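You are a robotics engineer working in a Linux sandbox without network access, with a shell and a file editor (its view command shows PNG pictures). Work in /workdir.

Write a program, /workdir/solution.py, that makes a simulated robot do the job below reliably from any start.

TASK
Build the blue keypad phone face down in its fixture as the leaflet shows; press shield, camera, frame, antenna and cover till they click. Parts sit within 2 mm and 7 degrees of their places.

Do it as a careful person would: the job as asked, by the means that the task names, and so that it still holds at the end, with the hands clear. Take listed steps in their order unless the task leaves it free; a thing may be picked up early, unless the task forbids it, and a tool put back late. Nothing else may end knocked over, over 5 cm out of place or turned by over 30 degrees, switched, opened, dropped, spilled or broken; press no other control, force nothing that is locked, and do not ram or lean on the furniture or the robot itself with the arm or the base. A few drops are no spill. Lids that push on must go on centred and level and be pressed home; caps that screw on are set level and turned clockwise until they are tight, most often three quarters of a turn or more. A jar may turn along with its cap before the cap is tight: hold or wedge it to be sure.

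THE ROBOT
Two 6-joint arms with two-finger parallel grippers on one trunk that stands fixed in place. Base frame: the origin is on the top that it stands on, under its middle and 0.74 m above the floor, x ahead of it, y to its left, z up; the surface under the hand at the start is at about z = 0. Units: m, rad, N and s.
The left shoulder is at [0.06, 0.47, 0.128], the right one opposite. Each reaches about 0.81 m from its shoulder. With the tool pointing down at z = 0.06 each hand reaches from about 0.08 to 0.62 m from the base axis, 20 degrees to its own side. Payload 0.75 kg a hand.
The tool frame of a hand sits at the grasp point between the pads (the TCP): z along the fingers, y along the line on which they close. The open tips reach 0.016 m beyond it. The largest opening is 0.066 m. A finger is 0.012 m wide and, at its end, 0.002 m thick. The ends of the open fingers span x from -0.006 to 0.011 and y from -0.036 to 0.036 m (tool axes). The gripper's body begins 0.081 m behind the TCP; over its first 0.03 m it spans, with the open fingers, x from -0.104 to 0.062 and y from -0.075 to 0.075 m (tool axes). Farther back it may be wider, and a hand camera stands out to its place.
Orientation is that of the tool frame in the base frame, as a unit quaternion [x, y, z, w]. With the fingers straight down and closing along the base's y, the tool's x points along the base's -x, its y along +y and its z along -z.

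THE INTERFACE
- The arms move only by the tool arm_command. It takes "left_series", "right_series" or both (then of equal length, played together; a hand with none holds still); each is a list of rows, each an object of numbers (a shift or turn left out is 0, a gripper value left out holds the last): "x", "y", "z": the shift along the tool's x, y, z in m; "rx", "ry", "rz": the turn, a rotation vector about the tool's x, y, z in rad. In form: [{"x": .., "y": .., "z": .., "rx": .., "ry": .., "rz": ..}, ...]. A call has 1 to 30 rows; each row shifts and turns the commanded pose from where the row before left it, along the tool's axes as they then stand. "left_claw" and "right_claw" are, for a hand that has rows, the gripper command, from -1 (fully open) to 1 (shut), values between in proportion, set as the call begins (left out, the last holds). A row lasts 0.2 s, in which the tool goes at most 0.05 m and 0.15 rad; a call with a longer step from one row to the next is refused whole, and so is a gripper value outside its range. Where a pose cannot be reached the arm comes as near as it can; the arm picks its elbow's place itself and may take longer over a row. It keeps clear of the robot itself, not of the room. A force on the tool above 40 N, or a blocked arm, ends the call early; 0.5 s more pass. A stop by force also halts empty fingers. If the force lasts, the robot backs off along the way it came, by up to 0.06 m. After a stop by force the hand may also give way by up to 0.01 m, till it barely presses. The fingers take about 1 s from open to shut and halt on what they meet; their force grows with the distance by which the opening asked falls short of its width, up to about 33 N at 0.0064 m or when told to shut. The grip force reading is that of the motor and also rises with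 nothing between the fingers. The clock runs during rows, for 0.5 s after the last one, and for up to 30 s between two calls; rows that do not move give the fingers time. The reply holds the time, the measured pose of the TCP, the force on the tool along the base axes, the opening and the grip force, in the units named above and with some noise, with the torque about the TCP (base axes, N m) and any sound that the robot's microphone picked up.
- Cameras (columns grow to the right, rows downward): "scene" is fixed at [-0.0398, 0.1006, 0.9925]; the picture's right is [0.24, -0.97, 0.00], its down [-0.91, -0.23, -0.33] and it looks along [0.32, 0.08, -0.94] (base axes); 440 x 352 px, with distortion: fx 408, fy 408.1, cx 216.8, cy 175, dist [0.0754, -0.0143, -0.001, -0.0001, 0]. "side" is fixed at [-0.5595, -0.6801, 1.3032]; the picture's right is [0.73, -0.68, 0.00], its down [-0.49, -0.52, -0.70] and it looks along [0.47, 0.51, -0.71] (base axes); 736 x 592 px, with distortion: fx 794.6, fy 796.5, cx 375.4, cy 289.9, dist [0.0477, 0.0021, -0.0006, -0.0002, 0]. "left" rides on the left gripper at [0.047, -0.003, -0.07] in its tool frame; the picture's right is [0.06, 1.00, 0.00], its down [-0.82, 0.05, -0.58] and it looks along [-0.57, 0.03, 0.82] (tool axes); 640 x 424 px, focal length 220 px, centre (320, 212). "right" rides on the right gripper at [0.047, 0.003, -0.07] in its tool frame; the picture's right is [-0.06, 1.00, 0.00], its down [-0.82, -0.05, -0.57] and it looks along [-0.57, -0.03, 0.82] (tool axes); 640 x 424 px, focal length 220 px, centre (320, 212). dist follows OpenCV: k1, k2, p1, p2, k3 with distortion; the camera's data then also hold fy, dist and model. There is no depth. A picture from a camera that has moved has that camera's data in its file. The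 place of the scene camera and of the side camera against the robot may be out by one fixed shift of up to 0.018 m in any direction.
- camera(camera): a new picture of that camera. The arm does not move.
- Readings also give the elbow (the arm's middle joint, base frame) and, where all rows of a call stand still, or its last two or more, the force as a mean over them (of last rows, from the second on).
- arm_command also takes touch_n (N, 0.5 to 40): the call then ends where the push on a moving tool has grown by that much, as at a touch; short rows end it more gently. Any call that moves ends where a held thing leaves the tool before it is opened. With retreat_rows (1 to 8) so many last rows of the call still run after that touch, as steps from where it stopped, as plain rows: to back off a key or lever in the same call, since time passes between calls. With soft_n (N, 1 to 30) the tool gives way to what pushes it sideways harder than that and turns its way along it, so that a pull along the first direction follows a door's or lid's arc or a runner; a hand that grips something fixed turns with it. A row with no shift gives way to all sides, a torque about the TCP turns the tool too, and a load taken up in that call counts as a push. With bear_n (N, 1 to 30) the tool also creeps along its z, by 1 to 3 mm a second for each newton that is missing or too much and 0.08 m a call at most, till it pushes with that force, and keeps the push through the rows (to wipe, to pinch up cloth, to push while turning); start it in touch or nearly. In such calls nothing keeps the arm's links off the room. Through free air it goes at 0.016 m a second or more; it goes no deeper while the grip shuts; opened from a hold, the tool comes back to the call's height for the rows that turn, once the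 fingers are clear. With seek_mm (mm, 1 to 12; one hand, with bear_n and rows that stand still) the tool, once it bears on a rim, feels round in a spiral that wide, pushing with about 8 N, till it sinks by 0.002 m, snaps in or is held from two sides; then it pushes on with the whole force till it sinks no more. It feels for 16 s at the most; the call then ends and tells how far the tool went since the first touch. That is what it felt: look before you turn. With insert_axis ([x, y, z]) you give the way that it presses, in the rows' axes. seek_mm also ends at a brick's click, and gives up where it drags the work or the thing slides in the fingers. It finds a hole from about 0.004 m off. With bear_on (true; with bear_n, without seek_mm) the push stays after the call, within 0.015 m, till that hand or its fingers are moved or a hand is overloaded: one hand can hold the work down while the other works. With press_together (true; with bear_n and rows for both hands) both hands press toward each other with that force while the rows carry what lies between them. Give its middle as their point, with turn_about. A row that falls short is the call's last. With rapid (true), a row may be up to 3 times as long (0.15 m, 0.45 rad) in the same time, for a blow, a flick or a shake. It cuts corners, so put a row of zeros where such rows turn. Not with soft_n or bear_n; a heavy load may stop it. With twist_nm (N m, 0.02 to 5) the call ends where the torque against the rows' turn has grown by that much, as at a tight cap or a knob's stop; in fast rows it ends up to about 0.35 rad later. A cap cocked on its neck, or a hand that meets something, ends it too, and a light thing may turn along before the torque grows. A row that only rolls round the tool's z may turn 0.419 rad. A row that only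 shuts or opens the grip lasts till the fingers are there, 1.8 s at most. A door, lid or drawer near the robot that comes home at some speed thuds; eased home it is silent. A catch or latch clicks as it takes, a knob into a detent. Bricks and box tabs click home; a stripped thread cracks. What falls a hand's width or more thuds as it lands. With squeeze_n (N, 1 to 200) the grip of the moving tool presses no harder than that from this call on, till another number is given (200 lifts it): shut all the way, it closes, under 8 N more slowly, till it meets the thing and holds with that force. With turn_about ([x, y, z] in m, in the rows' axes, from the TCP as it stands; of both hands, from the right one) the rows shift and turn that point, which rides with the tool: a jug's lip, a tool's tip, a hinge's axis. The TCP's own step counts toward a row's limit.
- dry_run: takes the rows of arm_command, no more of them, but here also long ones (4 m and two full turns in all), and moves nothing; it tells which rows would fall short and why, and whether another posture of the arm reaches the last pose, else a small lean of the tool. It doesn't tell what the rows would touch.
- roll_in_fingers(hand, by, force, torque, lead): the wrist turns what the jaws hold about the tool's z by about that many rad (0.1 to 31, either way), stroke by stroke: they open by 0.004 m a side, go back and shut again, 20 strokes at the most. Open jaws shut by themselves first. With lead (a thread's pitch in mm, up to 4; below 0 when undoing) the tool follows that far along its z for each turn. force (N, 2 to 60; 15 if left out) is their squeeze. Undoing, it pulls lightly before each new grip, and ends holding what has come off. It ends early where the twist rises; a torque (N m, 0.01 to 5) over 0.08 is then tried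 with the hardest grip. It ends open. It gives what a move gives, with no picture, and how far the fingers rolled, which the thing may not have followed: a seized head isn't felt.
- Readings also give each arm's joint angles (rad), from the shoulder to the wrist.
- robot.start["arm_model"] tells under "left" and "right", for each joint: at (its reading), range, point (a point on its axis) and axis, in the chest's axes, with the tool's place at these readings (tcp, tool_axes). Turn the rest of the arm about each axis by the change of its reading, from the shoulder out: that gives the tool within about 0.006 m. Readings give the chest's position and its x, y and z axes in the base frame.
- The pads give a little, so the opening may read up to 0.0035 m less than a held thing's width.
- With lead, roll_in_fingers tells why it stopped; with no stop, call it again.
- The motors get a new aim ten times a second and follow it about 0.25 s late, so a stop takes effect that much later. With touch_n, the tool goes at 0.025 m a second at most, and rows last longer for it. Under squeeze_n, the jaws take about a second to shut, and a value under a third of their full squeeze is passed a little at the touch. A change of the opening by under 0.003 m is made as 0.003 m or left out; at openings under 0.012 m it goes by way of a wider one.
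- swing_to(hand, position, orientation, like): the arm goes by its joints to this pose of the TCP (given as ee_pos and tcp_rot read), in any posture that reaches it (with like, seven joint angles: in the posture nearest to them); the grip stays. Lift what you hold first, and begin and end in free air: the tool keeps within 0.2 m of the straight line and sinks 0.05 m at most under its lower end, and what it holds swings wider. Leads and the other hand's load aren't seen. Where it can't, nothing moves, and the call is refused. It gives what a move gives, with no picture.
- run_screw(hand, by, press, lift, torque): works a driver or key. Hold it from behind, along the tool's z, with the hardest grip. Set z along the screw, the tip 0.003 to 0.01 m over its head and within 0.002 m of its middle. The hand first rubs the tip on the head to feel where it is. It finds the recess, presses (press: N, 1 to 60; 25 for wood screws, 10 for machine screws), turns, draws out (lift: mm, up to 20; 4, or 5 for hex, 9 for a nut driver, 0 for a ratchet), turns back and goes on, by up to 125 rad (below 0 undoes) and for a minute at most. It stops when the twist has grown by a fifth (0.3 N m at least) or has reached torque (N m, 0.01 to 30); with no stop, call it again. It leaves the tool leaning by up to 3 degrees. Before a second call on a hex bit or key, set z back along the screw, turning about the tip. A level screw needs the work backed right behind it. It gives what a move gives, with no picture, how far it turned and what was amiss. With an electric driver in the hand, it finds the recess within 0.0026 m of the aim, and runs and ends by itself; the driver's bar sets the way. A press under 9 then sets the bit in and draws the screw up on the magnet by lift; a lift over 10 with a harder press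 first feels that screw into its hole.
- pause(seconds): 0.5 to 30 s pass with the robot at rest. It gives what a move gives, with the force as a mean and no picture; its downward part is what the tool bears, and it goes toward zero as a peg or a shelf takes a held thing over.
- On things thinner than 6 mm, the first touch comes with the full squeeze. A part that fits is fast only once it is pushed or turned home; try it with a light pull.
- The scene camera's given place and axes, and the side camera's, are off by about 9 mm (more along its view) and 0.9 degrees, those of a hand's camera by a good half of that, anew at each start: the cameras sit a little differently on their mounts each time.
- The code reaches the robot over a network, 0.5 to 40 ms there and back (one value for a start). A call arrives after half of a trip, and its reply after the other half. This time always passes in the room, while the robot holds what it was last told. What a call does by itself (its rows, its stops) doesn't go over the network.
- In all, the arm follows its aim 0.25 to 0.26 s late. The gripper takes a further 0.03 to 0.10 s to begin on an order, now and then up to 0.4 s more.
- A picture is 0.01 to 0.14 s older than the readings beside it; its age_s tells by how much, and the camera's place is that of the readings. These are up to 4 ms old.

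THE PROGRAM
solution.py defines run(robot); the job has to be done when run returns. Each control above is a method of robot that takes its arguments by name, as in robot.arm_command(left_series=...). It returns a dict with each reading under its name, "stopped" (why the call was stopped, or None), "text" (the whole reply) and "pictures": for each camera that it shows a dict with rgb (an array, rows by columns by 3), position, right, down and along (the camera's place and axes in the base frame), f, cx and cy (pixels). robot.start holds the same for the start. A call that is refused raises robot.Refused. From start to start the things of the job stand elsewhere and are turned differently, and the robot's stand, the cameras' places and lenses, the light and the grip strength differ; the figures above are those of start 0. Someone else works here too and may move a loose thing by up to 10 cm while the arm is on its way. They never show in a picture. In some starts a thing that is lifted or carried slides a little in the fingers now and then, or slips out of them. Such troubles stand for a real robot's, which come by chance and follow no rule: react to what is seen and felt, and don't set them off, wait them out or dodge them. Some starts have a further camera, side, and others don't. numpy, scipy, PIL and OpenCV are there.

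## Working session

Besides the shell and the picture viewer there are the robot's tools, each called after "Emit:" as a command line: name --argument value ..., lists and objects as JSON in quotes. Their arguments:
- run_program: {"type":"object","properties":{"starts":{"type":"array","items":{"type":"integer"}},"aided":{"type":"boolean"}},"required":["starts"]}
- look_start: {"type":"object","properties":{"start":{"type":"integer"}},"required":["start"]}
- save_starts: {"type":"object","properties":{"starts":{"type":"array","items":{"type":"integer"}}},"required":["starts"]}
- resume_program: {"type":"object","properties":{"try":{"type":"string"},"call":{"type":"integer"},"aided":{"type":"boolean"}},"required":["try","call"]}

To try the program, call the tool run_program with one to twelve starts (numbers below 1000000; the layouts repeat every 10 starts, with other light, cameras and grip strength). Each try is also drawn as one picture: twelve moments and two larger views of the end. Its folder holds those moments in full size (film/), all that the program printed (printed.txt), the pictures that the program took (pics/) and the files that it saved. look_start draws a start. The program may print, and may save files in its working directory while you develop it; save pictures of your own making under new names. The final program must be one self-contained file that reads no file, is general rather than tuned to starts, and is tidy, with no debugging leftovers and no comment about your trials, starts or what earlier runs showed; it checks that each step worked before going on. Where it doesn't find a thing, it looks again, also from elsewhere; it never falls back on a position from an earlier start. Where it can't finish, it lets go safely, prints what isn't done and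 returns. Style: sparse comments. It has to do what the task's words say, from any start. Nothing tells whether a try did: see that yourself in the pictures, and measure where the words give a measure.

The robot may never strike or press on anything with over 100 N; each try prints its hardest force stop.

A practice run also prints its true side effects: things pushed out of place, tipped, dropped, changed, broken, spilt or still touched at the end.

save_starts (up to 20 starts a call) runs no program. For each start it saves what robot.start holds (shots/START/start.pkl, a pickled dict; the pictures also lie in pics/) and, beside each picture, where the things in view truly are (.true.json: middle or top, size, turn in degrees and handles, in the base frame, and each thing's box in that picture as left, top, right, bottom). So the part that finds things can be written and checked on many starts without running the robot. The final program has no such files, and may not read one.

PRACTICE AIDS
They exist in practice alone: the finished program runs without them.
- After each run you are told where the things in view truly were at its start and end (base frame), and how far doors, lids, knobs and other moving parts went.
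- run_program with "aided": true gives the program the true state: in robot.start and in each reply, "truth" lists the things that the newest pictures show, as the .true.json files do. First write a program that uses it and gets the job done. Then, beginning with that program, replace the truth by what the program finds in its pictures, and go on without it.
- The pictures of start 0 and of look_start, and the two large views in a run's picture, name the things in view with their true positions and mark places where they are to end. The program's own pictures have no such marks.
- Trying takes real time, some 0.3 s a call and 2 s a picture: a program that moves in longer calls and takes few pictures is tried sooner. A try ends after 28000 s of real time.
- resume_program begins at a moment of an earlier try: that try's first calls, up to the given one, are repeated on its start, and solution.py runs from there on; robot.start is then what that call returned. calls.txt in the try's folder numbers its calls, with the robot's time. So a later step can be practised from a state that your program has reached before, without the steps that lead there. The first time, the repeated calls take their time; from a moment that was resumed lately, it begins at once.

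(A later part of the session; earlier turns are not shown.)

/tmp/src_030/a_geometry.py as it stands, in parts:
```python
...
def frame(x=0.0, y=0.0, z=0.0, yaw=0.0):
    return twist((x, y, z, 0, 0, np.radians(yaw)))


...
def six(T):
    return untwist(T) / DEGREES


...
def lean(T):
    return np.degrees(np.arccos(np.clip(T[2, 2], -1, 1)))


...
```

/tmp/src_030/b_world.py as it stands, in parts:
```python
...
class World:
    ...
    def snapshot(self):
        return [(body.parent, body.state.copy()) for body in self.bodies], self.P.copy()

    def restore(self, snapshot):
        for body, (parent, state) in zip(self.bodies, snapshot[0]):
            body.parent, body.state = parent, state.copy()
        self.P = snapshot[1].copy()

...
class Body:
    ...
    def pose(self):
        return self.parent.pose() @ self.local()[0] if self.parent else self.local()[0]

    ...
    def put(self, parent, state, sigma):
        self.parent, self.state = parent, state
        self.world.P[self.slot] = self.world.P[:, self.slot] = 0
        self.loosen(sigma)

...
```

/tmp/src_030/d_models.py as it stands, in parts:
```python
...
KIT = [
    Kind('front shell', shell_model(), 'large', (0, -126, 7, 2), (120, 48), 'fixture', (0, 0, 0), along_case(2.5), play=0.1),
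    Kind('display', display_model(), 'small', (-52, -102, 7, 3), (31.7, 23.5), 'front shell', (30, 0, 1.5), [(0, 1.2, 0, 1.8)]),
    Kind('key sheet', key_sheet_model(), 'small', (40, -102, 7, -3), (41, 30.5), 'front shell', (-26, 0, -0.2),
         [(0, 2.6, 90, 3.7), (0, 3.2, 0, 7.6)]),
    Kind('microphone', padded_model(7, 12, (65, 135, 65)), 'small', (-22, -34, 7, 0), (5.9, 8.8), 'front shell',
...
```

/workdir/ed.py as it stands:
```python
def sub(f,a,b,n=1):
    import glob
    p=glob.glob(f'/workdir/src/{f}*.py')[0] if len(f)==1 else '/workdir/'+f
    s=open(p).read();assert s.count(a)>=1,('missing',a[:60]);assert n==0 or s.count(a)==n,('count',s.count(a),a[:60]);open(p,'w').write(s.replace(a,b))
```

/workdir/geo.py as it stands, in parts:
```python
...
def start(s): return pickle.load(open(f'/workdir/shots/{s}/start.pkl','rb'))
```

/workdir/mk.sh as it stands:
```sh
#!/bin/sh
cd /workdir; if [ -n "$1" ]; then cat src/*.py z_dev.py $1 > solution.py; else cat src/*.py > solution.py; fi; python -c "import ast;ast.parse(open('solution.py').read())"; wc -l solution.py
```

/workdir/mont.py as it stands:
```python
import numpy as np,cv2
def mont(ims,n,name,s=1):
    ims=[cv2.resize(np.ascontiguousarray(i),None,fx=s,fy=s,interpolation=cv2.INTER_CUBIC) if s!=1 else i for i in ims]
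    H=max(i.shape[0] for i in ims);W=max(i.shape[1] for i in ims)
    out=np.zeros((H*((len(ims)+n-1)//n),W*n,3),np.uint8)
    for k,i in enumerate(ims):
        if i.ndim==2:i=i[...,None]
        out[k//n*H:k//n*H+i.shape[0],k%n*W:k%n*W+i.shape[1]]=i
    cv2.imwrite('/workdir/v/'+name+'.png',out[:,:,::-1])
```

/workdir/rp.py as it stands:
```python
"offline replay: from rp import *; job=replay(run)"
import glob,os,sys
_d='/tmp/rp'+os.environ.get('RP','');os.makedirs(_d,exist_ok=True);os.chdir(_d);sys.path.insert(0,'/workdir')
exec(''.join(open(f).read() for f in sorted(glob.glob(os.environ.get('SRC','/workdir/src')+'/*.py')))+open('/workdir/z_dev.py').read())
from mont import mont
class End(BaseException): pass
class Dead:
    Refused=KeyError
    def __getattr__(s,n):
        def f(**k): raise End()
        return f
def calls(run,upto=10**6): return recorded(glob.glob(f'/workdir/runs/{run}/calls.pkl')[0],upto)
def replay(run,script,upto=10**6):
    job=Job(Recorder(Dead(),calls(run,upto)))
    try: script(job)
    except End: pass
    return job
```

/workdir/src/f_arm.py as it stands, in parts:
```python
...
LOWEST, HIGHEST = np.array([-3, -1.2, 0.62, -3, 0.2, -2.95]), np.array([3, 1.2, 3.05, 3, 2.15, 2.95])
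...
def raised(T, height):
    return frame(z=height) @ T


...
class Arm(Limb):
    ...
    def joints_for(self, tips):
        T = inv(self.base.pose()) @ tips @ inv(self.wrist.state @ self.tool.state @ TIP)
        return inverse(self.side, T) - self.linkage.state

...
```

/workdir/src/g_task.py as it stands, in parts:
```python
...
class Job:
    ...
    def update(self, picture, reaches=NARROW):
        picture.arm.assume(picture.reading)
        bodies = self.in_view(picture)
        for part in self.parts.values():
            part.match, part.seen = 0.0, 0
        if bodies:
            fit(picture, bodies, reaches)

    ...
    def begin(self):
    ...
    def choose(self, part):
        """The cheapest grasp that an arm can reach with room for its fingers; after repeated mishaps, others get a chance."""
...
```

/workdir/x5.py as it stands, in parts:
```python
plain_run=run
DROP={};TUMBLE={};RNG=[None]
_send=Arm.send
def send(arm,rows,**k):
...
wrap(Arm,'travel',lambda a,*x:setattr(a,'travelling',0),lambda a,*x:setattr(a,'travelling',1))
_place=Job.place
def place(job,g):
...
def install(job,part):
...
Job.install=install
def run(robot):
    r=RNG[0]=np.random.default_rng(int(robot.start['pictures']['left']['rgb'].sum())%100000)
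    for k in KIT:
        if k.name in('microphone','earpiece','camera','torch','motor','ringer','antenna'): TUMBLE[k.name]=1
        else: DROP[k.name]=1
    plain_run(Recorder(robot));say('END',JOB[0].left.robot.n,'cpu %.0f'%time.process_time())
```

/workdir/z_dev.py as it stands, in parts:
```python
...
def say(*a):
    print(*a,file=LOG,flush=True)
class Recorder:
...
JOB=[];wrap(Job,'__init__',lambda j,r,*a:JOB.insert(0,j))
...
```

```bash
cd /workdir; cat > /tmp/e.py <<'EOF'
import sys; sys.path.insert(0,'/workdir')
from ed import sub
sub('g',"""                self.install(other)
        grasp, tumbled""","""                self.covered.discard(other)
                self.install(other)
        grasp, tumbled""")
sub('g',"""            if part.placed:
                return
""","""            if part.placed:
                return self.covered.update(map(self.parts.get, part.kind.hides))
""")
sub('g',"""            self.install(part)
            self.covered.update(map(self.parts.get, part.kind.hides))
""","""            self.install(part)
""")
EOF
python /tmp/e.py
python - <<'EOF'
s=open('/workdir/x5.py').read()
a=s.index('_place=Job.place')
s='plain_run=run\nTUMBLE={};RNG=[None]\n'+s[a:s.index('def run(robot):')]
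s+='''
SPOT={'microphone':(-50,-12),'earpiece':(-50,12),'camera':(-20,-12),'torch':(-20,12),'motor':(8,-12),'antenna':(45,0)}
def build(job):
    for n in SPOT: job.install(job.parts[n])
Job.build=build
def run(robot):
    r=RNG[0]=np.random.default_rng(int(robot.start['pictures']['left']['rgb'].sum())%100000)
    for k in KIT:
        if k.name in SPOT:
            TUMBLE[k.name]=1;k.holder='fixture';k.seat=(*SPOT[k.name],0);k.press=();k.grips=[g[:3]+(0.5,) for g in k.grips]
    plain_run(Recorder(robot));say('END',JOB[0].left.robot.n,'cpu %.0f'%time.process_time())
'''
open('/workdir/x6.py','w').write(s)
EOF
cat > t61.py <<'EOF'
from rp import *
import time
job=replay('030_start33',lambda j:j.begin())
print(job.left.robot.n)
for a in (job.left,job.right): a.reaches=(lambda a:lambda tips,m=0:all(((LOWEST < q) & (q < HIGHEST)).all() for q in map(a.joints_for, (tips, raised(tips, 25)))))(a)
for name,xy in (('microphone',(330,40)),('camera',(200,-100)),('torch',(300,200)),('motor',(400,-150)),('earpiece',(250,300))):
    p=job.parts[name];s=job.world.snapshot()
    for k in range(1,4):
        G=frame(*xy,6,-54);p.put(None,G@p.rests[k],np.zeros(6))
        t=time.time()
        try:
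            g=job.choose(p);E=g.holder.pose()@g.seat@g.pose;print(name,k,g.arm.name,six(inv(G)@p.pose()@g.pose),'w %.1f'%g.width,'lean after %.0f'%lean(g.seat),E[:3,3],g.arm.joints_for(E),'%.1fs'%(time.time()-t))
        except Trouble as e: print(name,k,e)
    job.world.restore(s)
EOF
python -W ignore t61.py 2>&1 | tail -20
```

```text
35
microphone 1 left [-1.39 -0.    2.39 -0.   18.    0.  ] w 12.0 lean after 118 [309.11 169.38  10.89] [ 1.26  0.46  1.86 -0.79  1.21  2.26] 1.1s
microphone 2 left [  1.39  -0.     2.39   0.   -18.     0.  ] w 12.0 lean after 36 [309.95 170.07   9.73] [ 0.91  0.75  1.26 -0.05  1.75 -0.09] 1.1s
microphone 3 right [  0.     2.58   6.08  27.41 -27.41  86.94] w 7.0 lean after 19 [ 330.53 -219.25    1.34] [ 0.79  0.69  1.4  -0.09  1.7  -0.13] 1.0s
camera 1 right [  2.45  -0.     5.11 -51.12   0.   172.59] w 12.0 lean after 103 [ 209.59 -159.71    3.8 ] [ 1.48  0.44  1.91 -0.66  1.33  2.46] 1.1s
camera 2 left [  2.58   0.     6.08   0.   -35.     0.  ] w 12.0 lean after 19 [310.53 169.25  12.33] [ 0.91  0.74  1.25 -0.05  1.76 -0.09] 1.0s
camera 3 right [  0.     2.58   6.08  27.41 -27.41  86.94] w 12.0 lean after 19 [ 210.53 -159.25    4.41] [1.07 0.61 1.52 0.07 1.65 0.1 ] 1.1s
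torch 1 left [0.   0.   1.92 0.   0.   0.  ] w 12.0 lean after 136 [310.62 170.43  12.07] [ 1.25  0.45  1.86 -0.79  1.21  2.25] 1.0s
torch 2 left [0.   0.   1.92 0.   0.   0.  ] w 12.0 lean after 54 [309.3  171.    11.23] [ 0.91  0.74  1.27 -0.05  1.75 -0.09] 1.1s
torch 3 left [  0.     2.45   5.95  25.85  25.85 -87.28] w 8.0 lean after 13 [309.59 169.71   9.79] [ 1.26  0.46  1.86 -0.79  1.21  2.26] 1.0s
motor 1 right [-2.45 -0.    3.45 -0.   33.    0.  ] w 12.0 lean after 103 [ 328.83 -219.18    4.23] [ 1.14  0.38  2.03 -0.86  1.13  2.32] 1.1s
motor 2 right [  1.39   0.     4.89 -28.16   0.   177.78] w 12.0 lean after 28 [ 330.27 -220.19    3.32] [ 1.14  0.38  2.03 -0.86  1.13  2.32] 1.1s
motor 3 right [ 0.   0.   3.5  0.  -0.  90. ] w 12.0 lean after 54 [ 329.16 -221.2     4.33] [ 0.79  0.68  1.41 -0.09  1.7  -0.13] 1.1s
earpiece 1 left [-2.45 -0.    3.45 -0.   33.    0.  ] w 16.0 lean after 103 [308.31 168.82  10.2 ] [ 1.26  0.46  1.86 -0.79  1.21  2.26] 1.0s
earpiece 2 left [  2.58  -0.     4.08   0.   -35.     0.  ] w 16.0 lean after 19 [310.53 169.25   8.6 ] [ 0.91  0.75  1.25 -0.05  1.75 -0.09] 1.1s
earpiece 3 left [ -0.     2.45   7.95  25.85  25.85 -87.28] w 8.0 lean after 13 [309.59 169.71   9.17] [ 1.26  0.46  1.86 -0.79  1.21  2.26] 1.0s
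```

```bash
cd /workdir; ./mk.sh x6.py
```

```text
1645 solution.py
```

Emit:
run_program --starts '[11,14]' --aided true

```text
start 11: the program ran to its end; ended at 2928 s after 1249 calls; force stops 0; side effects: none; picture: runs/031_start11/film.png
truly, at the start (base frame, m): front shell middle [0.211, 0.334, 0.018], turned -67.0 degrees; green main board middle [0.289, 0.365, 0.015], turned -71.0 degrees; display module middle [0.226, -0.075, 0.015], turned -57.0 degrees; key sheet middle [0.272, -0.154, 0.016], turned -63.0 degrees; earpiece middle [0.278, -0.029, 0.015], turned -60.0 degrees; microphone middle [0.3, -0.067, 0.015], turned -60.0 degrees; ringer speaker middle [0.332, -0.002, 0.016], turned -60.0 degrees; vibration motor middle [0.36, -0.051, 0.016], turned -60.0 degrees; torch lamp middle [0.385, -0.094, 0.016], turned -60.0 degrees; white battery middle [0.437, -0.043, 0.016], turned -57.0 degrees; shield can middle [0.325, -0.11, 0.015], turned -56.0 degrees; camera module middle [0.349, -0.152, 0.018], turned -60.0 degrees; inner frame middle [0.367, 0.395, 0.011], turned -68.0 degrees; antenna block middle [0.393, 0.033, 0.016], turned -63.0 degrees; back cover middle [0.446, 0.425, 0.011], turned -70.0 degrees; parts board middle [0.34, -0.069, 0.007], turned -60.0 degrees
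truly, at the end (base frame, m): front shell middle [0.211, 0.334, 0.018], turned -67.0 degrees; green main board middle [0.289, 0.365, 0.015], turned -71.0 degrees; display module middle [0.229, -0.06, 0.015], turned -65.0 degrees; key sheet middle [0.272, -0.154, 0.016], turned -63.0 degrees; earpiece middle [0.257, 0.094, 0.002], turned 153.0 degrees; microphone middle [0.298, 0.22, 0.01], turned 90.0 degrees; ringer speaker middle [0.333, 0.0, 0.016], turned -62.0 degrees; vibration motor middle [0.207, 0.095, 0.006], turned -56.0 degrees; white battery middle [0.436, -0.043, 0.016], turned -57.0 degrees; shield can middle [0.325, -0.11, 0.015], turned -56.0 degrees; camera module middle [0.285, 0.14, 0.013], turned -82.0 degrees; inner frame middle [0.367, 0.395, 0.011], turned -68.0 degrees; antenna block middle [0.31, 0.126, 0.011], turned -92.0 degrees; back cover middle [0.446, 0.425, 0.011], turned -70.0 degrees; brown mailer left front ear middle [0.222, -0.43, 0.002], turned to -0.0 degrees (shut 90.0, open 0.0); brown mailer left wall top middle [0.308, -0.387, 0.002], turned to 0.0 degrees (shut 90.0, open 0.0)
truly, parts that move: brown mailer left wall top turns from 90 (shut) to 0 (open) degrees: 0 at the start, 0 to 0 on the way, 0 at the end; brown mailer left front ear turns from 90 (shut) to 0 (open) degrees: -0 at the start, -0 to -0 on the way, -0 at the end; brown mailer left inner wall turns from 90 (shut) to 0 (open) degrees: 0 at the start, 0 to 0 on the way, 0 at the end
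tumbled: looking for it
tumbled: looking for it
the earpiece slipped out of the fingers: looking for it
the earpiece slipped out of the fingers: looking for it
the fingers did not close on the earpiece: looking for it
the fingers did not close on the earpiece: looking for it
the fingers did not close on the earpiece: looking for it
the fingers did not close on the earpiece: looking for it
the fingers did not close on the earpiece: looking for it
the fingers did not close on the earpiece: looking for it
the fingers did not close on the earpiece: looking for it
the fingers did not close on the earpiece: looking for it
the fingers did not close on the earpiece: looking for it
the fingers did not close on the earpiece: looking for it
the fingers did not close on the earpiece: looking for it
FAILED the earpiece could not be seated
tumbled: looking for it
tumbled: looking for it
tumbled: looking for it
FAILED the motor was not found
tumbled: looking for it
Not fitted: front shell, display, key sheet, earpiece, main board, shield, inner frame, motor, ringer, battery, back cover.

start 14: the program ran to its end; ended at 1200 s after 633 calls; force stops 0; side effects: none; picture: runs/031_start14/film.png
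truly, at the start (base frame, m): front shell middle [0.231, 0.371, 0.018], turned -83.0 degrees; green main board middle [0.315, 0.379, 0.015], turned -87.0 degrees; display module middle [0.227, -0.057, 0.015], turned -82.0 degrees; key sheet middle [0.235, -0.149, 0.016], turned -88.0 degrees; earpiece middle [0.293, -0.037, 0.015], turned -85.0 degrees; microphone middle [0.297, -0.081, 0.015], turned -85.0 degrees; ringer speaker middle [0.353, -0.035, 0.016], turned -85.0 degrees; vibration motor middle [0.359, -0.091, 0.016], turned -85.0 degrees; torch lamp middle [0.363, -0.141, 0.016], turned -85.0 degrees; white battery middle [0.431, -0.117, 0.016], turned -82.0 degrees; shield can middle [0.302, -0.13, 0.015], turned -81.0 degrees; camera module middle [0.306, -0.178, 0.018], turned -85.0 degrees; inner frame middle [0.398, 0.387, 0.011], turned -84.0 degrees; antenna block middle [0.423, -0.029, 0.016], turned -88.0 degrees; back cover middle [0.482, 0.395, 0.011], turned -86.0 degrees; parts board middle [0.333, -0.099, 0.007], turned -85.0 degrees
truly, at the end (base frame, m): front shell middle [0.231, 0.371, 0.018], turned -83.0 degrees; green main board middle [0.315, 0.379, 0.015], turned -87.0 degrees; display module middle [0.229, -0.053, 0.015], turned -81.0 degrees; key sheet middle [0.235, -0.149, 0.016], turned -88.0 degrees; earpiece middle [0.323, 0.219, 0.01], turned -93.0 degrees; microphone middle [0.282, 0.167, 0.01], turned -87.0 degrees; ringer speaker middle [0.353, -0.035, 0.016], turned -85.0 degrees; vibration motor middle [0.298, 0.162, 0.011], turned 174.0 degrees; torch lamp middle [0.321, 0.189, 0.011], turned 90.0 degrees; white battery middle [0.431, -0.117, 0.016], turned -82.0 degrees; shield can middle [0.302, -0.131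, 0.015], turned -81.0 degrees; camera module middle [0.298, 0.19, 0.013], turned 1.0 degrees; inner frame middle [0.398, 0.387, 0.011], turned -84.0 degrees; antenna block middle [0.309, 0.125, 0.011], turned 90.0 degrees; back cover middle [0.482, 0.395, 0.011], turned -86.0 degrees; brown mailer left wall top middle [0.308, -0.387, 0.002], turned to 0.0 degrees (shut 90.0, open 0.0)
truly, parts that move: brown mailer left wall top turns from 90 (shut) to 0 (open) degrees: 0 at the start, 0 to 0 on the way, 0 at the end; brown mailer left inner wall turns from 90 (shut) to 0 (open) degrees: 0 at the start, 0 to 0 on the way, 0 at the end
tumbled: looking for it
tumbled: looking for it
tumbled: looking for it
tumbled: looking for it
tumbled: looking for it
tumbled: looking for it
Not fitted: front shell, display, key sheet, main board, shield, inner frame, ringer, battery, back cover.
```

```bash
cd /workdir; python -W ignore sm.py 031 | cut -c1-2600
```

```text
== 031_start11 Not fitted: front shell, display, key sheet, earpiece, main board, shield, inner frame, motor, ringe
END 1249 cpu 1261
microp 36 | PICKr 1 m68,59,42 g[-0.7 -2.0] ##tumbled | SEEK@48 0.26(255 0.19(254 0.28(254 0.35(255 0.33(254 0.36(255 ##inspect 0.36 0.55/141 c0.36 [254.3 63. 0.5] -55 lean 0 true [252. 58. 0.] 124.0 0 | PICK 1 m51,39,44 g[-3.0 -0.8] | PLAC 1 m69,58 r[0.2 0.7 0.3] F0 | SEAT  m78,80 [0.2 0.3 0 0 0 0] T[0.4 -5.0 -0.5]
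earpie 87 | PICK 1 m81,77,78 g[2.6 -1.5] ##tumbled | SEEK@100 0.35(255 0.37(255 0.35(255 0.28(256 ##inspect 0.39 0.71/138 c0.39 [255.5 98.4 4.1] 151 lean 179 true [254. 94. 0.] 150.0 180 | PICK 1 m48,59,56 g[-1.8 0] ##the earpiece slipped out of the fingers | SEEK@122 0.34(257 0.30(256 0.35(257 0.35(272 0.30(257 ##inspect 0.39 0.67/142 c0.39 [256.7 98.7 4.1] 153 lean 179 true [255. 94. 0.] 152.0 180 | PICK 1 m52,58,56 g[-2.2 -0.6] ##the earpiece slipped out of the fingers | SEEK@145 0.35(259 0.29(259 0.36(272 0.28(259 0.32(259 0.31(265 0.34(273 0.28(259 0.29(259 0.30(259 0.36(273 0.29(259 ##inspect 0.37 0.64/129 c0.37 [259. 98.6 4. ] 155 lean 177 true [257. 94. 0.] 153.0 180 ##inspect 0.36 0.66/134 c0.36 [259.1 98.6 4. ] 155 lean 176 true [257. 94. 0.] 153.0 180 ##inspect 0.35 0.65/129 c0.35 [259. 98.6 4. ] 155 lean 177 true [257. 94. 0.] 153.0 180 | PICK 1! m65,69 g[-1.1 -5.3] ##the fingers did not close on the earpiece | SEEK@182 0.31(259 0.30(259 0.30(259 0.34(273 0.31(259 ##inspect 0.38 0.65/134 c0.38 [259. 98.5 4. ] 155 lean 177 true [257. 94. 0.] 153.0 180 | PICK 1! m65,68 g[-1.1 -5.6] ##the fingers did not close on the earpiece | SEEK@206 0.31(259 0.35(259 0.32(259 0.35(272 0.28(259 ##inspect 0.37 0.65/140 c0.37 [259.2 98.4 3.9] 155 lean 173 true [257. 94. 0.] 153.0 180 | PICK 1! m47,53 g[1.6 -6.5] ##the fingers did not close on the earpiece | SEEK@229 0.31(259 0.34(258 0.32(259 0.34(272 0.29(259 0.32(258 0.23(258 0.32(259 0.32(272 0.31(259 ##inspect 0.33 0.66/133 c0.33 [259. 98.6 4.1] 155 lean 175 true [257. 94. 0.] 153.0 180 ##inspect 0.38 0.64/137 c0.38 [259. 98.6 4.2] 155 lean 176 true [257. 94. 0.] 153.0 180 | PICK 2! m62,70,70 g[-0.8 -4.9] ##the fingers did not close on the earpiece | SEEK@269 0.33(259 0.34(258 0.29(259 0.32(272 0.31(259 ##inspect 0.37 0.64/131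 c0.37 [258.9 98.5 4.1] 155 lean 178 true [257. 94. 0.] 153.0 180 | PICK 2! m60,65,62 g[-1.9 -5.1] ##the fingers did not close on the earpiece | SEEK@299 0.30(259 0.34(259 0.31(259 0.36(272 0.31(259 ##inspect 0.38 0.67/137 c0.38 [259. 98.5 4. ] 155 lean 176 true [257. 94. 0.] 153.0 180 | PICK 1! m59,60 g[-1.2 -4.9] ##the fingers did not close on the earpiece | SEEK@322 0.31(259 0.35(258 0.31(259 0.34(272 0.30(259 ##inspect 0.40 0.67/138 c0.40 [259. 98.5 4. ] 155 lean 177 true [257. 94. 0.] 153.0 180 | PICK 1! m67,62 g[-1.0 -5.3] ##the fingers did not close on the earpiece | SEEK@345 0.32(259 0.31(258 0.33(259 0.32(272 0.30(259 ##inspect 0.40 0.68/143 c0.40 [259. 98.5 4.1] 155 lean 175 true [257. 94. 0.] 153.0 180 | PICK 4! m53,57,50,52,63 g[-1.2 -4.2] ##the fingers did not close on the
camera 464 | PICKr 1 m65,74,61 g[-0.4 -2.5] ##tumbled | SEEK@477 0.21(345 0.20(247 0.22(291 0.31(346 0.11(343 0.16(352 0.12(346 0.23(183 0.11(344 0.16(352 0.15(344 0.17(187 0.29(179 0.05(196 0.26(311 0.20(316 0.24(272 0.19(234 0.20(240 0.24(267 0.26(301 0.12(343 0.16(352 0.12(346 ##inspect 0.30 0.69/170 c0.30 [344.6 82. 5.8] 107 lean 89 true [343. 71. 0.] -89.0 90 ##inspect 0.29 0.67/170 c0.29 [344.6 81.9 5.8] 106 lean 89 true [343. 71. 0.] -89.0 90 ##inspect 0.00 0.28/151 c0.03 [202.3 -59.3 7.1] -33 lean 4 true [343. 71. 0.] -89.0 90 ##inspect 0.00 0.26/213 c0.03 [312.7 23.8 6. ] 29 lean 8 true [343. 71. 0.] -89.0 90 ##inspect 0.00 0.22/143 c0.04 [235.8 -67.1 16.8] 35 lean 0 true [343. 71. 0.] -89.0 90 ##inspect 0.31 0.68/169 c0.31 [344.6 81.9 5.8] 118 lean 89 true [343. 71. 0.] -89.0 90 | PICKr 2 m72,65,69,56 g[2.4 -1.2] | PLACr 1 m76,72 | SEEK@562 0.57(371 0.49(371 0.47(371 0.42(371 ##inspect 0.46 0.75/191 c0.46 [ 370.8 -219. -0.7] 53 lean 0 true [ 366. -224. 0.] 52.0 0 | PICKr 1 m65,70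,72 g[0.3 -2.7] | PLACr 5 m47,54,48,45,45,51 | PICK 1 m57,55,27 g[-0.4 -4.7] | PLAC 3 m58,57,54,57 SLID[-0.8 0 -3.9 -0.2 7.3] r[0 -0.1 0] F-1 | SEAT  m70,70 [-1.2 0 -0.1 0 -0.1 -0.2] T[0.4 -3.9 -0.3]
torch 651 | PICKr 1 m64,65,63 g[-0.7 -2.6] ##tumbled | SEEK@664 0.58(234 0.56(234 0.64(234 0.56(234 ##inspect 0.59 0.72/171 c0.59 [234. 72.5 -0. ] -40 lean 0 true [232. 68. 0.] 140.0 0 | PICK 1 m74,73,46 g[0.9 -2.3] | PLAC 2 m66,68,65 r[-0.1 0.6 0.5] F-1 | SEAT  m72,73 [-0.3 0.2 0 0 0 -0.1] T[0.2 -5.2 -0.3]
motor 703 | PICKr 1 m53,46,49 g[-0.5 -2.1] ##tumbled | SEEK@718 0.32(283 0.24(283 0.40(283 0.35(283 0.44(283 ##inspect 0.50 0.78/125 c0.50 [283.2 -11.5 10.8] -180 lean 179 true [281. -16. 6.] 75.0 180 | PICK 1 m59,51,38 g[0.8 2.0] | PLAC 1 m48,35 r[66.8 -91.1 -2.0] F-1 | SEEK@750 0.20(239 0.21(204 0.19(292 0.22(210 0.21(238 0.09(209 0.06(222 0.09(208 0.15(203 0.24(209 0.21(198 0.06(226 0.23(240 0.30(259 0.18(23 0.16(-24 true 0.15(281 0.19(291 0.20(287 0.16(210 0.23(200 0.27(202 0.09(195 0.24(209 0.15(118 0.12(114 0.16(137 0.17(296 0.19(296 0.19(254 0.12(286 0.31(308 0.14(289 0.17(176 0.06(204 0.15(174 0.22(206 0.21(203 0.18(497 0.21(498 0.18(497 0.27(479 0.25(410 0.20(413 0.23(409 0.15(288 0.23(406 0.21(398 0.27(399 0.18(229 0.33(228 0.23(223 0.23(249 0.21(225 0.24(412 0.12(534 0.11(535 0.10(532 0.21(500 0.37(217 0.05(231 0.15(202 0.21(195 0.07(229 0.23(234 0.18(215 0.11(202 0.23(252 0.28(250 0.14(233 0.30(250 0.14(533 0.15(539 0.08(533 0.11(537 0.10(396 0.18(499 0.14(337 0.16(329 0.15(326 0.20(503 0.27(503 0.22(498 0.16(500 0.22(276 0.27(274 0.27(272 0.25(296 0.24(340 0.17(315 0.25(345 0.22(301 0.20(321 0.23(280 0.12(122 0.23(277 0.09(252 0.18(153 0.15(209 0.23(224 0.23(226 0.10(188 0.20(442 0.20(450 0.15(444 0.00(534 0.24(504 ##inspect 0.21 0.52/111 c0.21 [206.3 97.2 5.9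] -148 lean 90 true [207. 95. -1.] -56.0 90 ##inspect 0.00 0.38/150 c0.07 [195.1 261. 12.7] -156 lean 94 true [207. 95. -1.] -56.0 90 ##inspect 0.00 0.31/123 c0.02 [240. -42.1 8.4] 28 lean 85 true [207. 95. -1.] -56.0 90 ##inspect 0.00 0.13/7 c0.00 [ 11.1 -13.1 -0.1] 0 lean 0 true [207. 95. -1.] -56.0 90 ##inspect 0.00 0.43/145 c0.05 [276.2 127.3 19.1] 0 lean 88 true [207. 95. -1.] -56.0 90 ##inspect 0.00 0.35/118 c0.07 [209.8 -50. 16. ] -96 lean 90 true [207. 95. -1.] -56.0 90 ##inspect 0.00 0.22/182 c0.03 [111.3 53.4 5.1] -157 lean 90 true [207. 95. -1.] -56.0 90 ##inspect 0.00 0.33/118 c0.05 [277.5 9.3 16.8] 118 lean 101 true [207. 95. -1.] -56.0 90 ##inspect 0.00 0.41/133 c0.09 [285.9 141.9 14.8] -180 lean 179 true [207. 95. -1.] -56.0 90 ##inspect 0.00 0.38/109 c0.10 [205. 98.3 3. ] -171 lean 90 true [207. 95. -1.] -56.0 90 ##inspect 0.00 0.28/142 c0.01 [502.4 -73.6 2.2] 1 lean 12 true [207. 95. -1.] -56.0 90 ##inspect 0.00 0.46/134 c0.28 [411.7 80.1 5. ] -180 lean 178 true [207. 95. -1.] -56.0 90 ##inspect 0.00 0.42/120 c0.10 [411.3 357. 13.9] 24 lean 82 true [207. 95. -1.] -56.0 90 ##inspect 0.00 0.39/112 c0.07 [225.4 -89.3 23. ] -53 lean 90 true [207. 95. -1.] -56.0 90 ##inspect 0.00 0.26/134 c0.01 [527.2 75.3 2. ] -1 lean 90 true [207. 95. -1.] -56.0 90 ##inspect 0.00 0.30/69 c
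antenn 1052 | PICK 1 m80,74,66 g[-0.5 -1.7] ##tumbled | SEEK@1064 0.55(346 0.51(346 0.61(346 0.51(346 ##inspect 0.69 0.78/256 c0.69 [346.3 -25.2 11.5] -131 lean 179 true [343. -30. 6.] 48.0 180 | PICKr 1 m69,67,54 g[0.5 3.2] | PLACr 2 m79,78,80 | SEEK@1097 0.51(363 0.57(363 0.60(363 0.52(363 ##inspect 0.71 0.84/267 c0.71 [ 363.2 -214.6 5.5] -124 lean 179 true [ 358. -220. 0.] 55.0 180 | PICKr 1 m78,75,77 g[0.6 3.1] | PLACr 1 m63,75 | SEEK@1124 0.54(375 0.42(375 0.55(376 0.51(375 ##inspect 0.64 0.78/299 c0.64 [ 375.5 -224.1 5.1] -27 lean 90 true [ 368. -228. 0.] -35.0 90 | PICKr 1 m79,77,75 g[1.4 -0.2] | PLACr 1 m82,82 | SEEK@1152 0.65(371 0.66(372 0.69(372 0.52(371 ##inspect 0.62 0.82/484 c0.62 [ 371.4 -220.1 -0.2] 57 lean 1 true [ 366. -225. 0.] 56.0 0 | PICKr 1 m77,72,74 g[0 -2.8] | PLACr 5 m60,64,59,58,59,58 | PICK 2 m65,63,60,51 g[0.4 -1.8] | PLAC 3 m63,62,62,63 SLID[-0.2 0.1 -0.7 0 0.1] r[-0.2 0.3 0.5] F-2 | SEAT  m80,80 [-1.0 0.1 0 0 -0.1 -1.7] T[-0.8 -4.7 -0.1]
== 031_start14 Not fitted: front shell, display, key sheet, main board, shield, inner frame, ringer, battery, back 
END 633 cpu 356
microp 38 | PICKr 1 m60,53,38 g[-0.2 -1.8] ##tumbled | SEEK@51 0.29(218 0.23(218 0.08(218 0.39(218 0.43(218 0.35(219 ##inspect 0.41 0.60/124 c0.41 [219. 80. -0.] 1 lean 0 true [222. 81. 0.] 1.0 0 | PICK 3 m54,42,41,51,41 g[-2.0 -1.2] | PLAC 1 m45,58 r[-0.1 -0.7 0.5] F1 | SEAT  m78,80 [0.2 -0.5 0 0 0 0.2] T[2.5 1.9 0]
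earpie 100 | PICK 1 m86,83,76 g[1.4 -1.3] ##tumbled | SEEK@114 0.48(273 0.37(273 0.48(274 0.50(273 ##inspect 0.58 0.94/98 c0.58 [273. -29.9 9.2] 153 lean 179 true [276. -29. 6.] 153.0 180 | PICKr 1 m90,91,88 g[3.1 1.4] | PLACr 1 m88,84 | SEEK@145 0.42(206 0.51(206 0.48(206 0.47(206 ##inspect 0.50 0.86/138 c0.50 [206. 26.3 -0.6] -44 lean 1 true [209. 27. 0.] -43.0 0 | PICK 1 m75,32,40 g[2.3 -2.0] | PLAC 3 m82,56,60,59 r[-0.9 -0.4 -0.1] F-1 | SEAT  m80,85,80 [-2.1 0 0.3 2.7 25.3 1.7] T[2.7 0.9 -0.1] ##not seated [-2.2 0. 0.3 2.7 25.3 1.7] | NUDG 1 m69 | SEAT  m77,89 [0.5 1.0 0.1 0 0.1 -1.0] T[2.8 1.5 0.1]
camera 204 | PICKr 2 m72,67,65,57 g[-0.1 -3.5] ##tumbled | SEEK@222 0.36(300 0.30(300 0.31(300 0.33(300 0.12(215 0.45(300 0.14(202 0.19(191 0.21(241 0.20(300 0.26(308 0.21(294 0.18(307 0.23(332 0.24(234 0.24(230 0.22(263 0.32(300 0.32(300 0.33(300 0.37(301 ##inspect 0.29 0.73/189 c0.29 [300.2 0.8 -0.5] 44 lean 0 true [303. 2. 0.] 45.0 0 ##inspect 0.00 0.26/94 c0.07 [208. -53. 24.8] -174 lean 180 true [303. 2. 0.] 45.0 0 ##inspect 0.00 0.23/139 c0.09 [337.8 -90.2 9.4] 124 lean 90 true [303. 2. 0.] 45.0 0 ##inspect 0.00 0.19/67 c0.04 [236.4 -71.8 10.4] 8 lean 0 true [303. 2. 0.] 45.0 0 ##inspect 0.31 0.74/194 c0.31 [300.2 0. 0.3] -46 lean 0 true [303. 2. 0.] 45.0 0 | PICKr 2 m53,39,46,46 g[1.6 -4.7] | PLACr 5 m62,61,62,59,61,60 | PICK 1 m64,53,29 g[-0.6 -4.7] | PLAC 5 m57,44,45,45,44,41 SLID[-0.6 0.1 -5.4 -0.2 1.2] r[0 0.1 -1.0] F-2 | SEAT  m72,74 [-0.3 0.3 -0.1 -0.1 0 0.1] T[2.0 2.6 -0.2]
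torch 371 | PICKr 1 m79,69,66 g[-0.1 -2.2] ##tumbled | SEEK@385 0.39(374 0.17(374 0.34(373 0.46(375 ##inspect 0.58 0.79/129 c0.58 [369. -32.2 9.7] 29 lean 88 true [375. -29. 6.] 148.0 90 | PICKr 2 m87,69,73,52 g[-3.0 2.5] | PLACr 2 m47,53,60 | SEEK@423 0.68(224 0.58(224 0.63(223 0.58(224 ##inspect 0.60 0.76/158 c0.60 [223.7 27.7 0.1] -34 lean 0 true [227. 30. 0.] 146.0 0 | PICK 1 m64,74,46 g[0.5 -2.2] | PLAC 1 m70,70 r[0.5 -0.4 -0.5] F-1 | SEAT  m74,73 [0.3 -0.6 0 0.1 0.1 0.1] T[1.8 2.3 -0.3]
motor 460 | PICKr 2 m72,49,39,66 g[0.1 -2.3] ##tumbled | SEEK@476 0.49(381 0.52(380 0.51(380 0.58(380 ##inspect 0.54 0.75/155 c0.54 [380. 43.4 0.4] -0 lean 0 true [383. 46. 0.] -97.0 0 | PICK 2 m83,71,69,60 g[0.8 -2.4] | PLAC 1 m63,67 r[-0.5 0.3 0.8] F2 | SEAT  m75,70 [-0.1 0.2 0 0 0 0] T[2.2 2.8 -0.1]
antenn 512 | PICKr 3 m77,70,70,70,72 g[0.9 -2.8] ##tumbled | SEEK@532 0.41(311 0.54(311 0.58(310 0.55(311 ##inspect 0.69 0.84/265 c0.69 [310.5 124.9 13.7] 126 lean 179 true [313. 128. 8.] 126.0 180 | PICK 1 m80,72,78 g[2.3 2.6] | PLAC 1 m87,86 r[20.7 -84.8 0.6] F2 | SEEK@560 0.41(223 0.41(223 0.43(223 0.50(224 ##inspect 0.57 0.78/304 c0.57 [223.5 104.6 5.4] -65 lean 90 true [223. 105. 0.] 143.0 90 | PICK 1 m73,73,67 g[-0.8 1.1] | PLAC 1 m86,83 r[21.0 -86.8 -2.7] F2 | SEEK@594 0.63(220 0.61(220 0.59(220 0.69(221 ##inspect 0.62 0.82/462 c0.62 [220.3 101.5 0. ] 31 lean 1 true [222. 103. 0.] -149.0 0 | PICK 1 m85,79,78 g[-0.7 -2.3] | PLAC 1 m70,58 r[-0.2 -0.6 0.1] F-1 | SEAT  m77,86 [-0.2 -0.4 0 0 0.1 -0.3] T[1.9 2.6 0.1]
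```

```bash
cd /workdir; cat lg.sh; ./lg.sh 031_start11 108 184 210 | grep -v -e sightings -e "  look" | cut -c1-210 | head -90
```

```text
#!/bin/sh
# lg.sh run from-call to-call
awk -v a=$2 -v b=$3 '{ if ($2 ~ /^[0-9]+$/) n=$2; if (n>=a && n<=b) print }' /workdir/runs/$1/dev.txt | grep -v 'stops so far: [0-9]*, the hardest at [0-9]* N.\]$' | sed 's/  */ /g; s/\[ /[/g' | cut -c1-${4:-170}
 ! 109 None ['every row is in reach']
 go 110 t=197 True [246.4 75.39 33.82] [-1.07 1.94 -1.23 -0.04 0.36 -0.3 ]
 look 111 l fixt 0.04/74 stands 0.03/9 displa 0.26/60 earpie 0.72/140
 tips->part [-17.52 -0.84 -32.66 58.38 -156.07 37.46] seat->part [126.03 -67.65 -4.63 89.97 -155.71 -0.64] open 65.9 F [0.3 -0.7 1.3] true [-1.4 -4.47 -4.18] 150.0 180
 certainty 0.39
 look 111 l fixt 0.03/74 stands 0.03/9 displa 0.26/60 earpie 0.71/136
 tips->part [-17.51 -0.84 -32.64 58.22 -156.12 37.4 ] seat->part [126.04 -67.65 -4.6 89.8 -155.73 -0.7 ] open 65.9 F [0.3 -0.7 1.3] true [-1.43 -4.51 -4.16] 150.0 180
 certainty 0.39
 look 111 l fixt 0.05/75 stands 0.03/9 displa 0.27/60 earpie 0.71/137
 tips->part [-17.5 -0.85 -32.64 58.3 -156.07 37.33] seat->part [126.05 -67.66 -4.61 89.89 -155.65 -0.75] open 65.9 F [0.3 -0.7 1.3] true [-1.35 -4.45 -4.15] 150.0 180
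 certainty 0.39
 look 111 l fixt 0.03/74 stands 0.03/9 displa 0.26/62 earpie 0.38/187
 tips->part [-37.01 22.28 -23.88 102.8 -141.08 23.22] seat->part [102.32 -58.34 13.92 -119.41 119.81 13.43] open 65.9 F [0.3 -0.7 1.3] true [-10.9 -28.18 -22.81] 150.0 180
 certainty 0.12
 look 111 l fixt 0.06/77 stands 0.03/9 displa 0.24/59 earpie 0.34/146
 tips->part [-26.22 22.32 -33.2 92.27 -132.48 32.83] seat->part [111.05 -50.77 5.59 125.75 -128.71 0.36] open 65.9 F [0.3 -0.7 1.3] true [-18.22 -19.81 -14.36] 150.0 180
 certainty 0.10
 look 111 l fixt 0.04/74 stands 0.03/9 displa 0.26/60 earpie 0.72/140
 tips->part [-17.5 -0.85 -32.66 58.28 -156.09 37.5 ] seat->part [126.05 -67.65 -4.63 89.87 -155.73 -0.6 ] open 65.9 F [0.3 -0.7 1.3] true [-1.48 -4.46 -4.15] 150.0 180
 certainty 0.39
 look 111 l fixt 0.05/75 stands 0.13/10 displa 0.27/61 earpie 0.62/163
 tips->part [-17.5 -2.58 -36.04 -25.81 9.43 40.17] seat->part [126.02 -67.64 -8.42 0.45 0.15 59.96] open 65.9 F [0.3 -0.7 1.3] true [-1.43 -4.52 -0.33] 150.0 180
 certainty 0.20
 look 111 l fixt 0.05/73 stands 0.13/10 displa 0.27/61 earpie 0.71/140
 tips->part [-17.52 -0.85 -32.62 58.34 -155.88 37.18] seat->part [126.06 -67.64 -4.62 89.96 -155.41 -0.81] open 65.9 F [0.3 -0.7 1.3] true [-1.47 -4.4 -4.16] 150.0 180
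 certainty 0.40
 look 111 l fixt 0.06/74 stands 0.03/9 displa 0.27/61 earpie 0.62/164
 tips->part [-17.55 -2.6 -36.04 -25.73 9.71 40.17] seat->part [126. -67.64 -8.46 0.48 0.44 60.03] open 65.9 F [0.3 -0.7 1.3] true [-1.46 -4.46 -0.33] 150.0 180
 certainty 0.20
 look 111 l fixt 0.05/74 stands 0.13/10 displa 0.27/61 earpie 0.71/138
 tips->part [-17.53 -0.86 -32.63 58.23 -155.84 37.07] seat->part [126.07 -67.63 -4.64 89.86 -155.33 -0.87] open 65.9 F [0.3 -0.7 1.3] true [-1.48 -4.37 -4.15] 150.0 180
 certainty 0.39
# inspect 0.39 0.71/138 c0.39 [255.5 98.4 4.1] 151 lean 179 true [254. 94. 0.] 150.0 180
 ! 112 None ['every row is in reach']
 choose left [1.71 0. 0.11 -172.59 -0. -51.12] 16.0 21.0 -1.6898355159235545
PICK 112 t=197 ['left', 'earpiece']
 grip 113 21.0 ->22.1 0.1
 go 114 t=221 True [253.97 99.25 42. ] [0.8 0.61 0.59 0. -0.11 -0.03]
 look 115 l fixt 0.76/603 stands 0.83/55 displa 0.57/241 earpie 0.48/29
 tips->part [18.17 -0.3 -33.25 171.7 -0.12 51.87] seat->part [126.05 -67.87 -4.67 90.01 -155.26 -0.88] open 22.1 F [0.6 -0.3 1.7] true [-1.2 -4.39 -4.14] 150.0 180
 certainty 0.33
 go 116 t=224 True [253.69 99.27 14.14] [0.1 -1.92 -0.29 -0.29 -0.08 -0.04]
 go 117 t=226 True [253.69 99.27 9.14] [-1.35 0.08 0.72 -0.14 0.02 -0.01]
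 look 118 l fixt 0.79/549 stands 0.87/17 earpie 0.59/39
 tips->part [2.41 0.24 -5.8 -171.61 -0.51 -50.56] seat->part [126.16 -67.93 -4.66 90.07 -155.23 -0.89] open 22.1 F [0.5 -0.3 2.5] true [-1.13 -4.28 -4.15] 150.0 180
 go 119 t=227 True [253.62 99.15 3.74] [-0.41 -0.36 0.01 0.1 0.04 0.05]
 settle 119 True 1 [-0.25 -0.36 -0.24 0.18 0.07 0.1 ] F [0.5 -0.6 2.6] sag [-0.97 -7.66 3.27 3.17 -11.67 4.78]
 grip 120 0 ->15.2 11.1
 look 121 l fixt 0.75/536 earpie 0.56/23
 tips->part [-1.76 0.01 -0.01 171.79 0.22 51.47] seat->part [126.02 -68. -4.7 90.54 -155.14 -0.53] open 15.2 F [-0.06 -1.1 1.9 ] true [-1.06 -4.42 -4.11] 150.0 180
 ! 122 stopped in row 3 (left hand): the held thing left the tool; the commanded pose is now the measured one ['stopped in row 3 (left hand): the held thing left the tool; the commanded pose is now the measured
# the earpiece slipped out of the fingers
SEEK 122 t=230 ['earpiece']
 go 123 t=235 True [257.68 90.13 91.14] [1.48 -2.35 -0.63 -0.46 -0.97 -0.09]
 grip 124 66 ->65.7 0.1
 go 126 t=245 True [263.45 97.65 91.14] [-1.09 -1.8 0.28 -0.57 0.17 0.05]
 go 128 t=255 True [258.96 92.14 41.65] [0.67 -3.06 -0.29 -0.43 -0.24 0.03]
 go 130 t=257 True [278.23 86.47 33.72] [0.5 0.27 -0.18 -0.06 0.04 0.07]
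 ! 132 None ['every row is in reach']
 go 133 t=260 True [247.85 75.41 33.72] [1.76 3.45 0.33 0.4 -0.36 0.32]
 look 134 l fixt 0.11/75 stands 0.10/12 displa 0.25/55 earpie 0.67/142
 tips->part [-20.85 -2.44 -33.94 59.61 -154.29 37.18] seat->part [125.73 -66.2 -4.69 92.23 -154.43 -0.63] open 65.7 F [0.2 -0.7 1.8] true [-1.76 -4.7 -4.13] 152.0 180
 certainty 0.39
 look 134 l fixt 0.05/69 stands 0.10/12 displa 0.25/54 earpie 0.37/148
 tips->part [-33. 20.82 -34.54 92.47 -131.02 32.09] seat->part [107.28 -50.53 5.49 127.01 -127.4 0.23] open 65.7 F [0.2 -0.7 1.8] true [-17.27 -23.23 -14.25] 152.0 180
 certainty 0.10
 look 134 l fixt 0.11/75 stands 0.10/12 displa 0.25/55 earpie 0.68/142
 tips->part [-20.85 -2.44 -33.94 59.57 -154.29 37.17] seat->part [125.73 -66.2 -4.69 92.19 -154.44 -0.64] open 65.7 F [0.2 -0.7 1.8] true [-1.78 -4.71 -4.09] 152.0 180
 certainty 0.39
 look 134 l fixt 0.09/73 stands 0.17/12 displa 0.25/55 earpie 0.30/189
 tips->part [-40. 20.43 -23.05 -100.17 138.57 -27.3 ] seat->part [102.46 -58.24 15.41 -108.57 114.18 11.14] open 65.7 F [0.2 -0.7 1.8] true [-9.3 -28.11 -24.21] 152.0 180
 certainty 0.10
 look 134 l fixt 0.11/75 stands 0.10/12 displa 0.25/55 earpie 0.67/143
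 tips->part [-20.85 -2.44 -33.94 59.51 -154.34 37.18] seat->part [125.73 -66.2 -4.7 92.12 -154.49 -0.64] open 65.7 F [0.2 -0.7 1.8] true [-1.81 -4.71 -4.12] 152.0 180
 certainty 0.39
 look 134 l fixt 0.10/74 stands 0.10/12 displa 0.25/54 earpie 0.67/142
 tips->part [-20.84 -2.46 -33.94 59.69 -154.25 37.04] seat->part [125.73 -66.22 -4.7 92.32 -154.34 -0.75] open 65.7 F [0.2 -0.7 1.8] true [-1.74 -4.7 -4.11] 152.0 180
 certainty 0.39
 look 134 l fixt 0.07/71 stands 0.10/12 displa 0.26/56 earpie 0.43/172
 tips->part [-33.46 28.01 -29.78 46.94 -73.75 63.42] seat->part [105.41 -46.78 13.04 83.71 -80.78 58.44] open 65.7 F [0.2 -0.7 1.8] true [-21.57 -25.03 -21.48] 152.0 180
 certainty 0.13
 look 134 l fixt 0.12/76 stands 0.10/12 displa 0.26/56 earpie 0.67/142
 tips->part [-20.84 -2.47 -33.92 59.59 -154.11 36.94] seat->part [125.74 -66.19 -4.7 92.23 -154.17 -0.78] open 65.7 F [0.2 -0.7 1.8] true [-1.76 -4.7 -4.1 ] 152.0 180
 certainty 0.39
 look 134 l fixt 0.11/75 stands 0.10/12 displa 0.26/56 earpie 0.58/172
 tips->part [-20.91 -4.26 -37.33 -25.75 11.01 41.62] seat->part [125.7 -66.2 -8.56 0.46 0.3 61.93] open 65.7 F [0.2 -0.7 1.8] true [-1.73 -4.71 -0.25] 152.0 180
 certainty 0.18
 look 134 l fixt 0.13/78 stands 0.17/12 displa 0.29/54 earpie 0.67/142
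 tips->part [-20.84 -2.48 -33.9 59.53 -154.08 36.88] seat->part [125.74 -66.19 -4.7 92.17 -154.11 -0.81] open 65.7 F [0.2 -0.7 1.8] true [-1.75 -4.7 -4.1 ] 152.0 180
 certainty 0.39
```

```bash
cd /workdir; ./lg.sh 031_start11 170 235 200 | grep -A14 -e "^ choose" | grep -v -e sightings -e certain | cut -c1-200 | head -60
```

```text
 choose left [1.69 0. -0.15 0. 145. 0. ] 16.0 21.0 -1.8984605914545956
PICK 171 t=376 ['left', 'earpiece']
 grip 172 21.0 ->22.4 0.0
 go 173 t=399 True [257.58 99.43 42. ] [0.66 0.42 -0.28 -0.31 -0.03 0.29]
 look 174 l fixt 0.63/593 stands 0.82/103 displa 0.57/194 key sh 0.80/20 earpie 0.65/30 batter 0.77/19 antenn 0.71/39
 tips->part [-21.58 -0.24 -31.41 -1.14 -144.5 -3.99] seat->part [125.89 -63.54 -4.9 94.89 -150.89 -3.66] open 22.4 F [0.3 -0.1 2.9] true [-2.2 -4.48 -4.01] 153.0 180
 go 175 t=402 True [257.72 99.36 14.02] [0.34 0.07 0.16 0.14 -0.13 -0.2 ]
 go 176 t=404 True [257.72 99.36 9.02] [-0.6 0.25 -0.03 -0.06 0.33 -0.01]
 look 177 l fixt 0.45/293 stands 0.90/22 earpie 0.69/30 batter 0.73/22 antenn 0.60/33
 tips->part [-1.11 -0.43 -5.35 -0.09 -145.09 -1.05] seat->part [125.85 -63.42 -4.82 94.97 -150.71 -3.01] open 22.4 F [0.3 0. 2.4] true [-2.31 -4.53 -4.07] 153.0 180
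 go 178 t=405 True [257.8 99.4 3.93] [1.62 -0.99 1.45 0.04 -0.3 -0.07]
 settle 178 False 1 [1.45 -0.99 1.21 -0.04 -0.32 -0.01] F [-3.6 1.8 10.3] sag [0.92 -2.08 -2.61 -7.1 1.92 10.55]
 go 179 t=406 True [257.83 98.29 5.74] [2.79 -1.12 1.51 -0.1 -0.29 0.27]
 grip 180 0 ->0.0 13.2
--
 choose left [1.69 0. -0.15 0. 145. 0. ] 16.0 21.0 -1.8727370782678125
PICK 194 t=439 ['left', 'earpiece']
 grip 195 21.0 ->20.5 0.1
 go 196 t=461 True [257.44 99.42 42. ] [-0.67 -0.83 0.07 -0.58 0.09 -0.27]
 look 197 l fixt 0.63/595 stands 0.82/94 displa 0.64/196 earpie 0.65/33 batter 0.81/18 antenn 0.70/38
 tips->part [-20.03 0.72 -31.89 -0.18 -142.83 -3.31] seat->part [125.9 -63.48 -4.89 94.05 -149.97 -1.42] open 20.5 F [0.4 -0.5 1.3] true [-2.21 -4.45 -4.04] 153.0 180
 go 198 t=465 True [257.6 99.35 14.05] [0.77 -0.04 0.62 0.25 -0.12 -0.1 ]
 go 199 t=466 True [257.6 99.35 9.05] [-0.56 0.28 0.15 -0.18 0.31 0.14]
 look 200 l fixt 0.49/294 stands 0.90/17 earpie 0.68/33 batter 0.72/17 antenn 0.60/35
 tips->part [-1.14 -0.26 -5.63 -0.19 -143.57 -0.5 ] seat->part [125.75 -63.33 -4.81 94.18 -150.09 -1.04] open 20.5 F [-0.3 -0.9 2.3] true [-2.36 -4.6 -4.1 ] 153.0 180
 go 201 t=467 True [257.74 99.48 3.96] [0.98 -0.62 1.14 0.11 -0.43 0.23]
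 go 202 t=468 True [257.74 99.48 2.76] [1.71 -0.74 2.13 0.35 -0.55 0.02]
 settle 202 False 1 [0.85 -0.72 0.91 -0.05 -0.69 0.3 ] F [-3.4 1.7 10.9] sag [0.45 -1.43 0.13 -13.11 -0.79 19.38]
 go 203 t=469 True [257.59 98.76 5.2 ] [1.76 -0.85 1.33 -0.25 -0.24 0.66]
--
 choose left [1.79 0. -0.01 -172.59 -0. -51.12] 16.0 21.0 -1.1908129006280723
PICK 218 t=502 ['left', 'earpiece']
 grip 219 21.0 ->22.4 0.1
 go 220 t=527 True [257.55 99.19 42. ] [0.67 1.1 1.55 0.06 0.17 -0.33]
 look 221 l fixt 0.73/669 stands 0.87/57 displa 0.64/121 microp 0.79/9 earpie 0.47/29
 tips->part [14.76 -0.15 -36.25 172.42 0.05 51.65] seat->part [125.89 -63.77 -4.98 91.77 -147.5 2.99] open 22.4 F [-0.1 0. 1.5] true [-1.92 -4.46 -3.98] 153.0 180
 go 222 t=530 True [257.31 99.22 14.61] [-1.95 0.22 1.34 0.11 0.31 0.25]
 go 223 t=532 True [257.31 99.22 9.61] [-0.62 0.22 0.44 0.13 0.12 -0.13]
 look 224 l fixt 0.75/484 stands 0.86/20 earpie 0.53/39
 tips->part [1.64 0.32 -6.48 -171.24 -0.57 -50.04] seat->part [126.02 -63.96 -4.95 91.75 -147.6 2.89] open 22.4 F [1. -4.3 -0.6] true [-1.73 -4.33 -4.01] 153.0 180
 go 225 t=534 True [257.13 99.09 3.91] [-0.76 -1.41 2.28 -0.39 0.07 -0.24]
 settle 225 False 1 [-0.63 -1.41 2.01 -0.31 0.1 -0.2 ] F [-5.4 5.6 14.8] sag [-2.44 3.06 -2.63 1.27 0.29 -2.21]
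 go 226 t=535 True [257.41 100.46 6.02] [-0.11 -0.52 0.49 -0.06 -0.03 -0.24]
 grip 227 0 ->0.3 0.1
```

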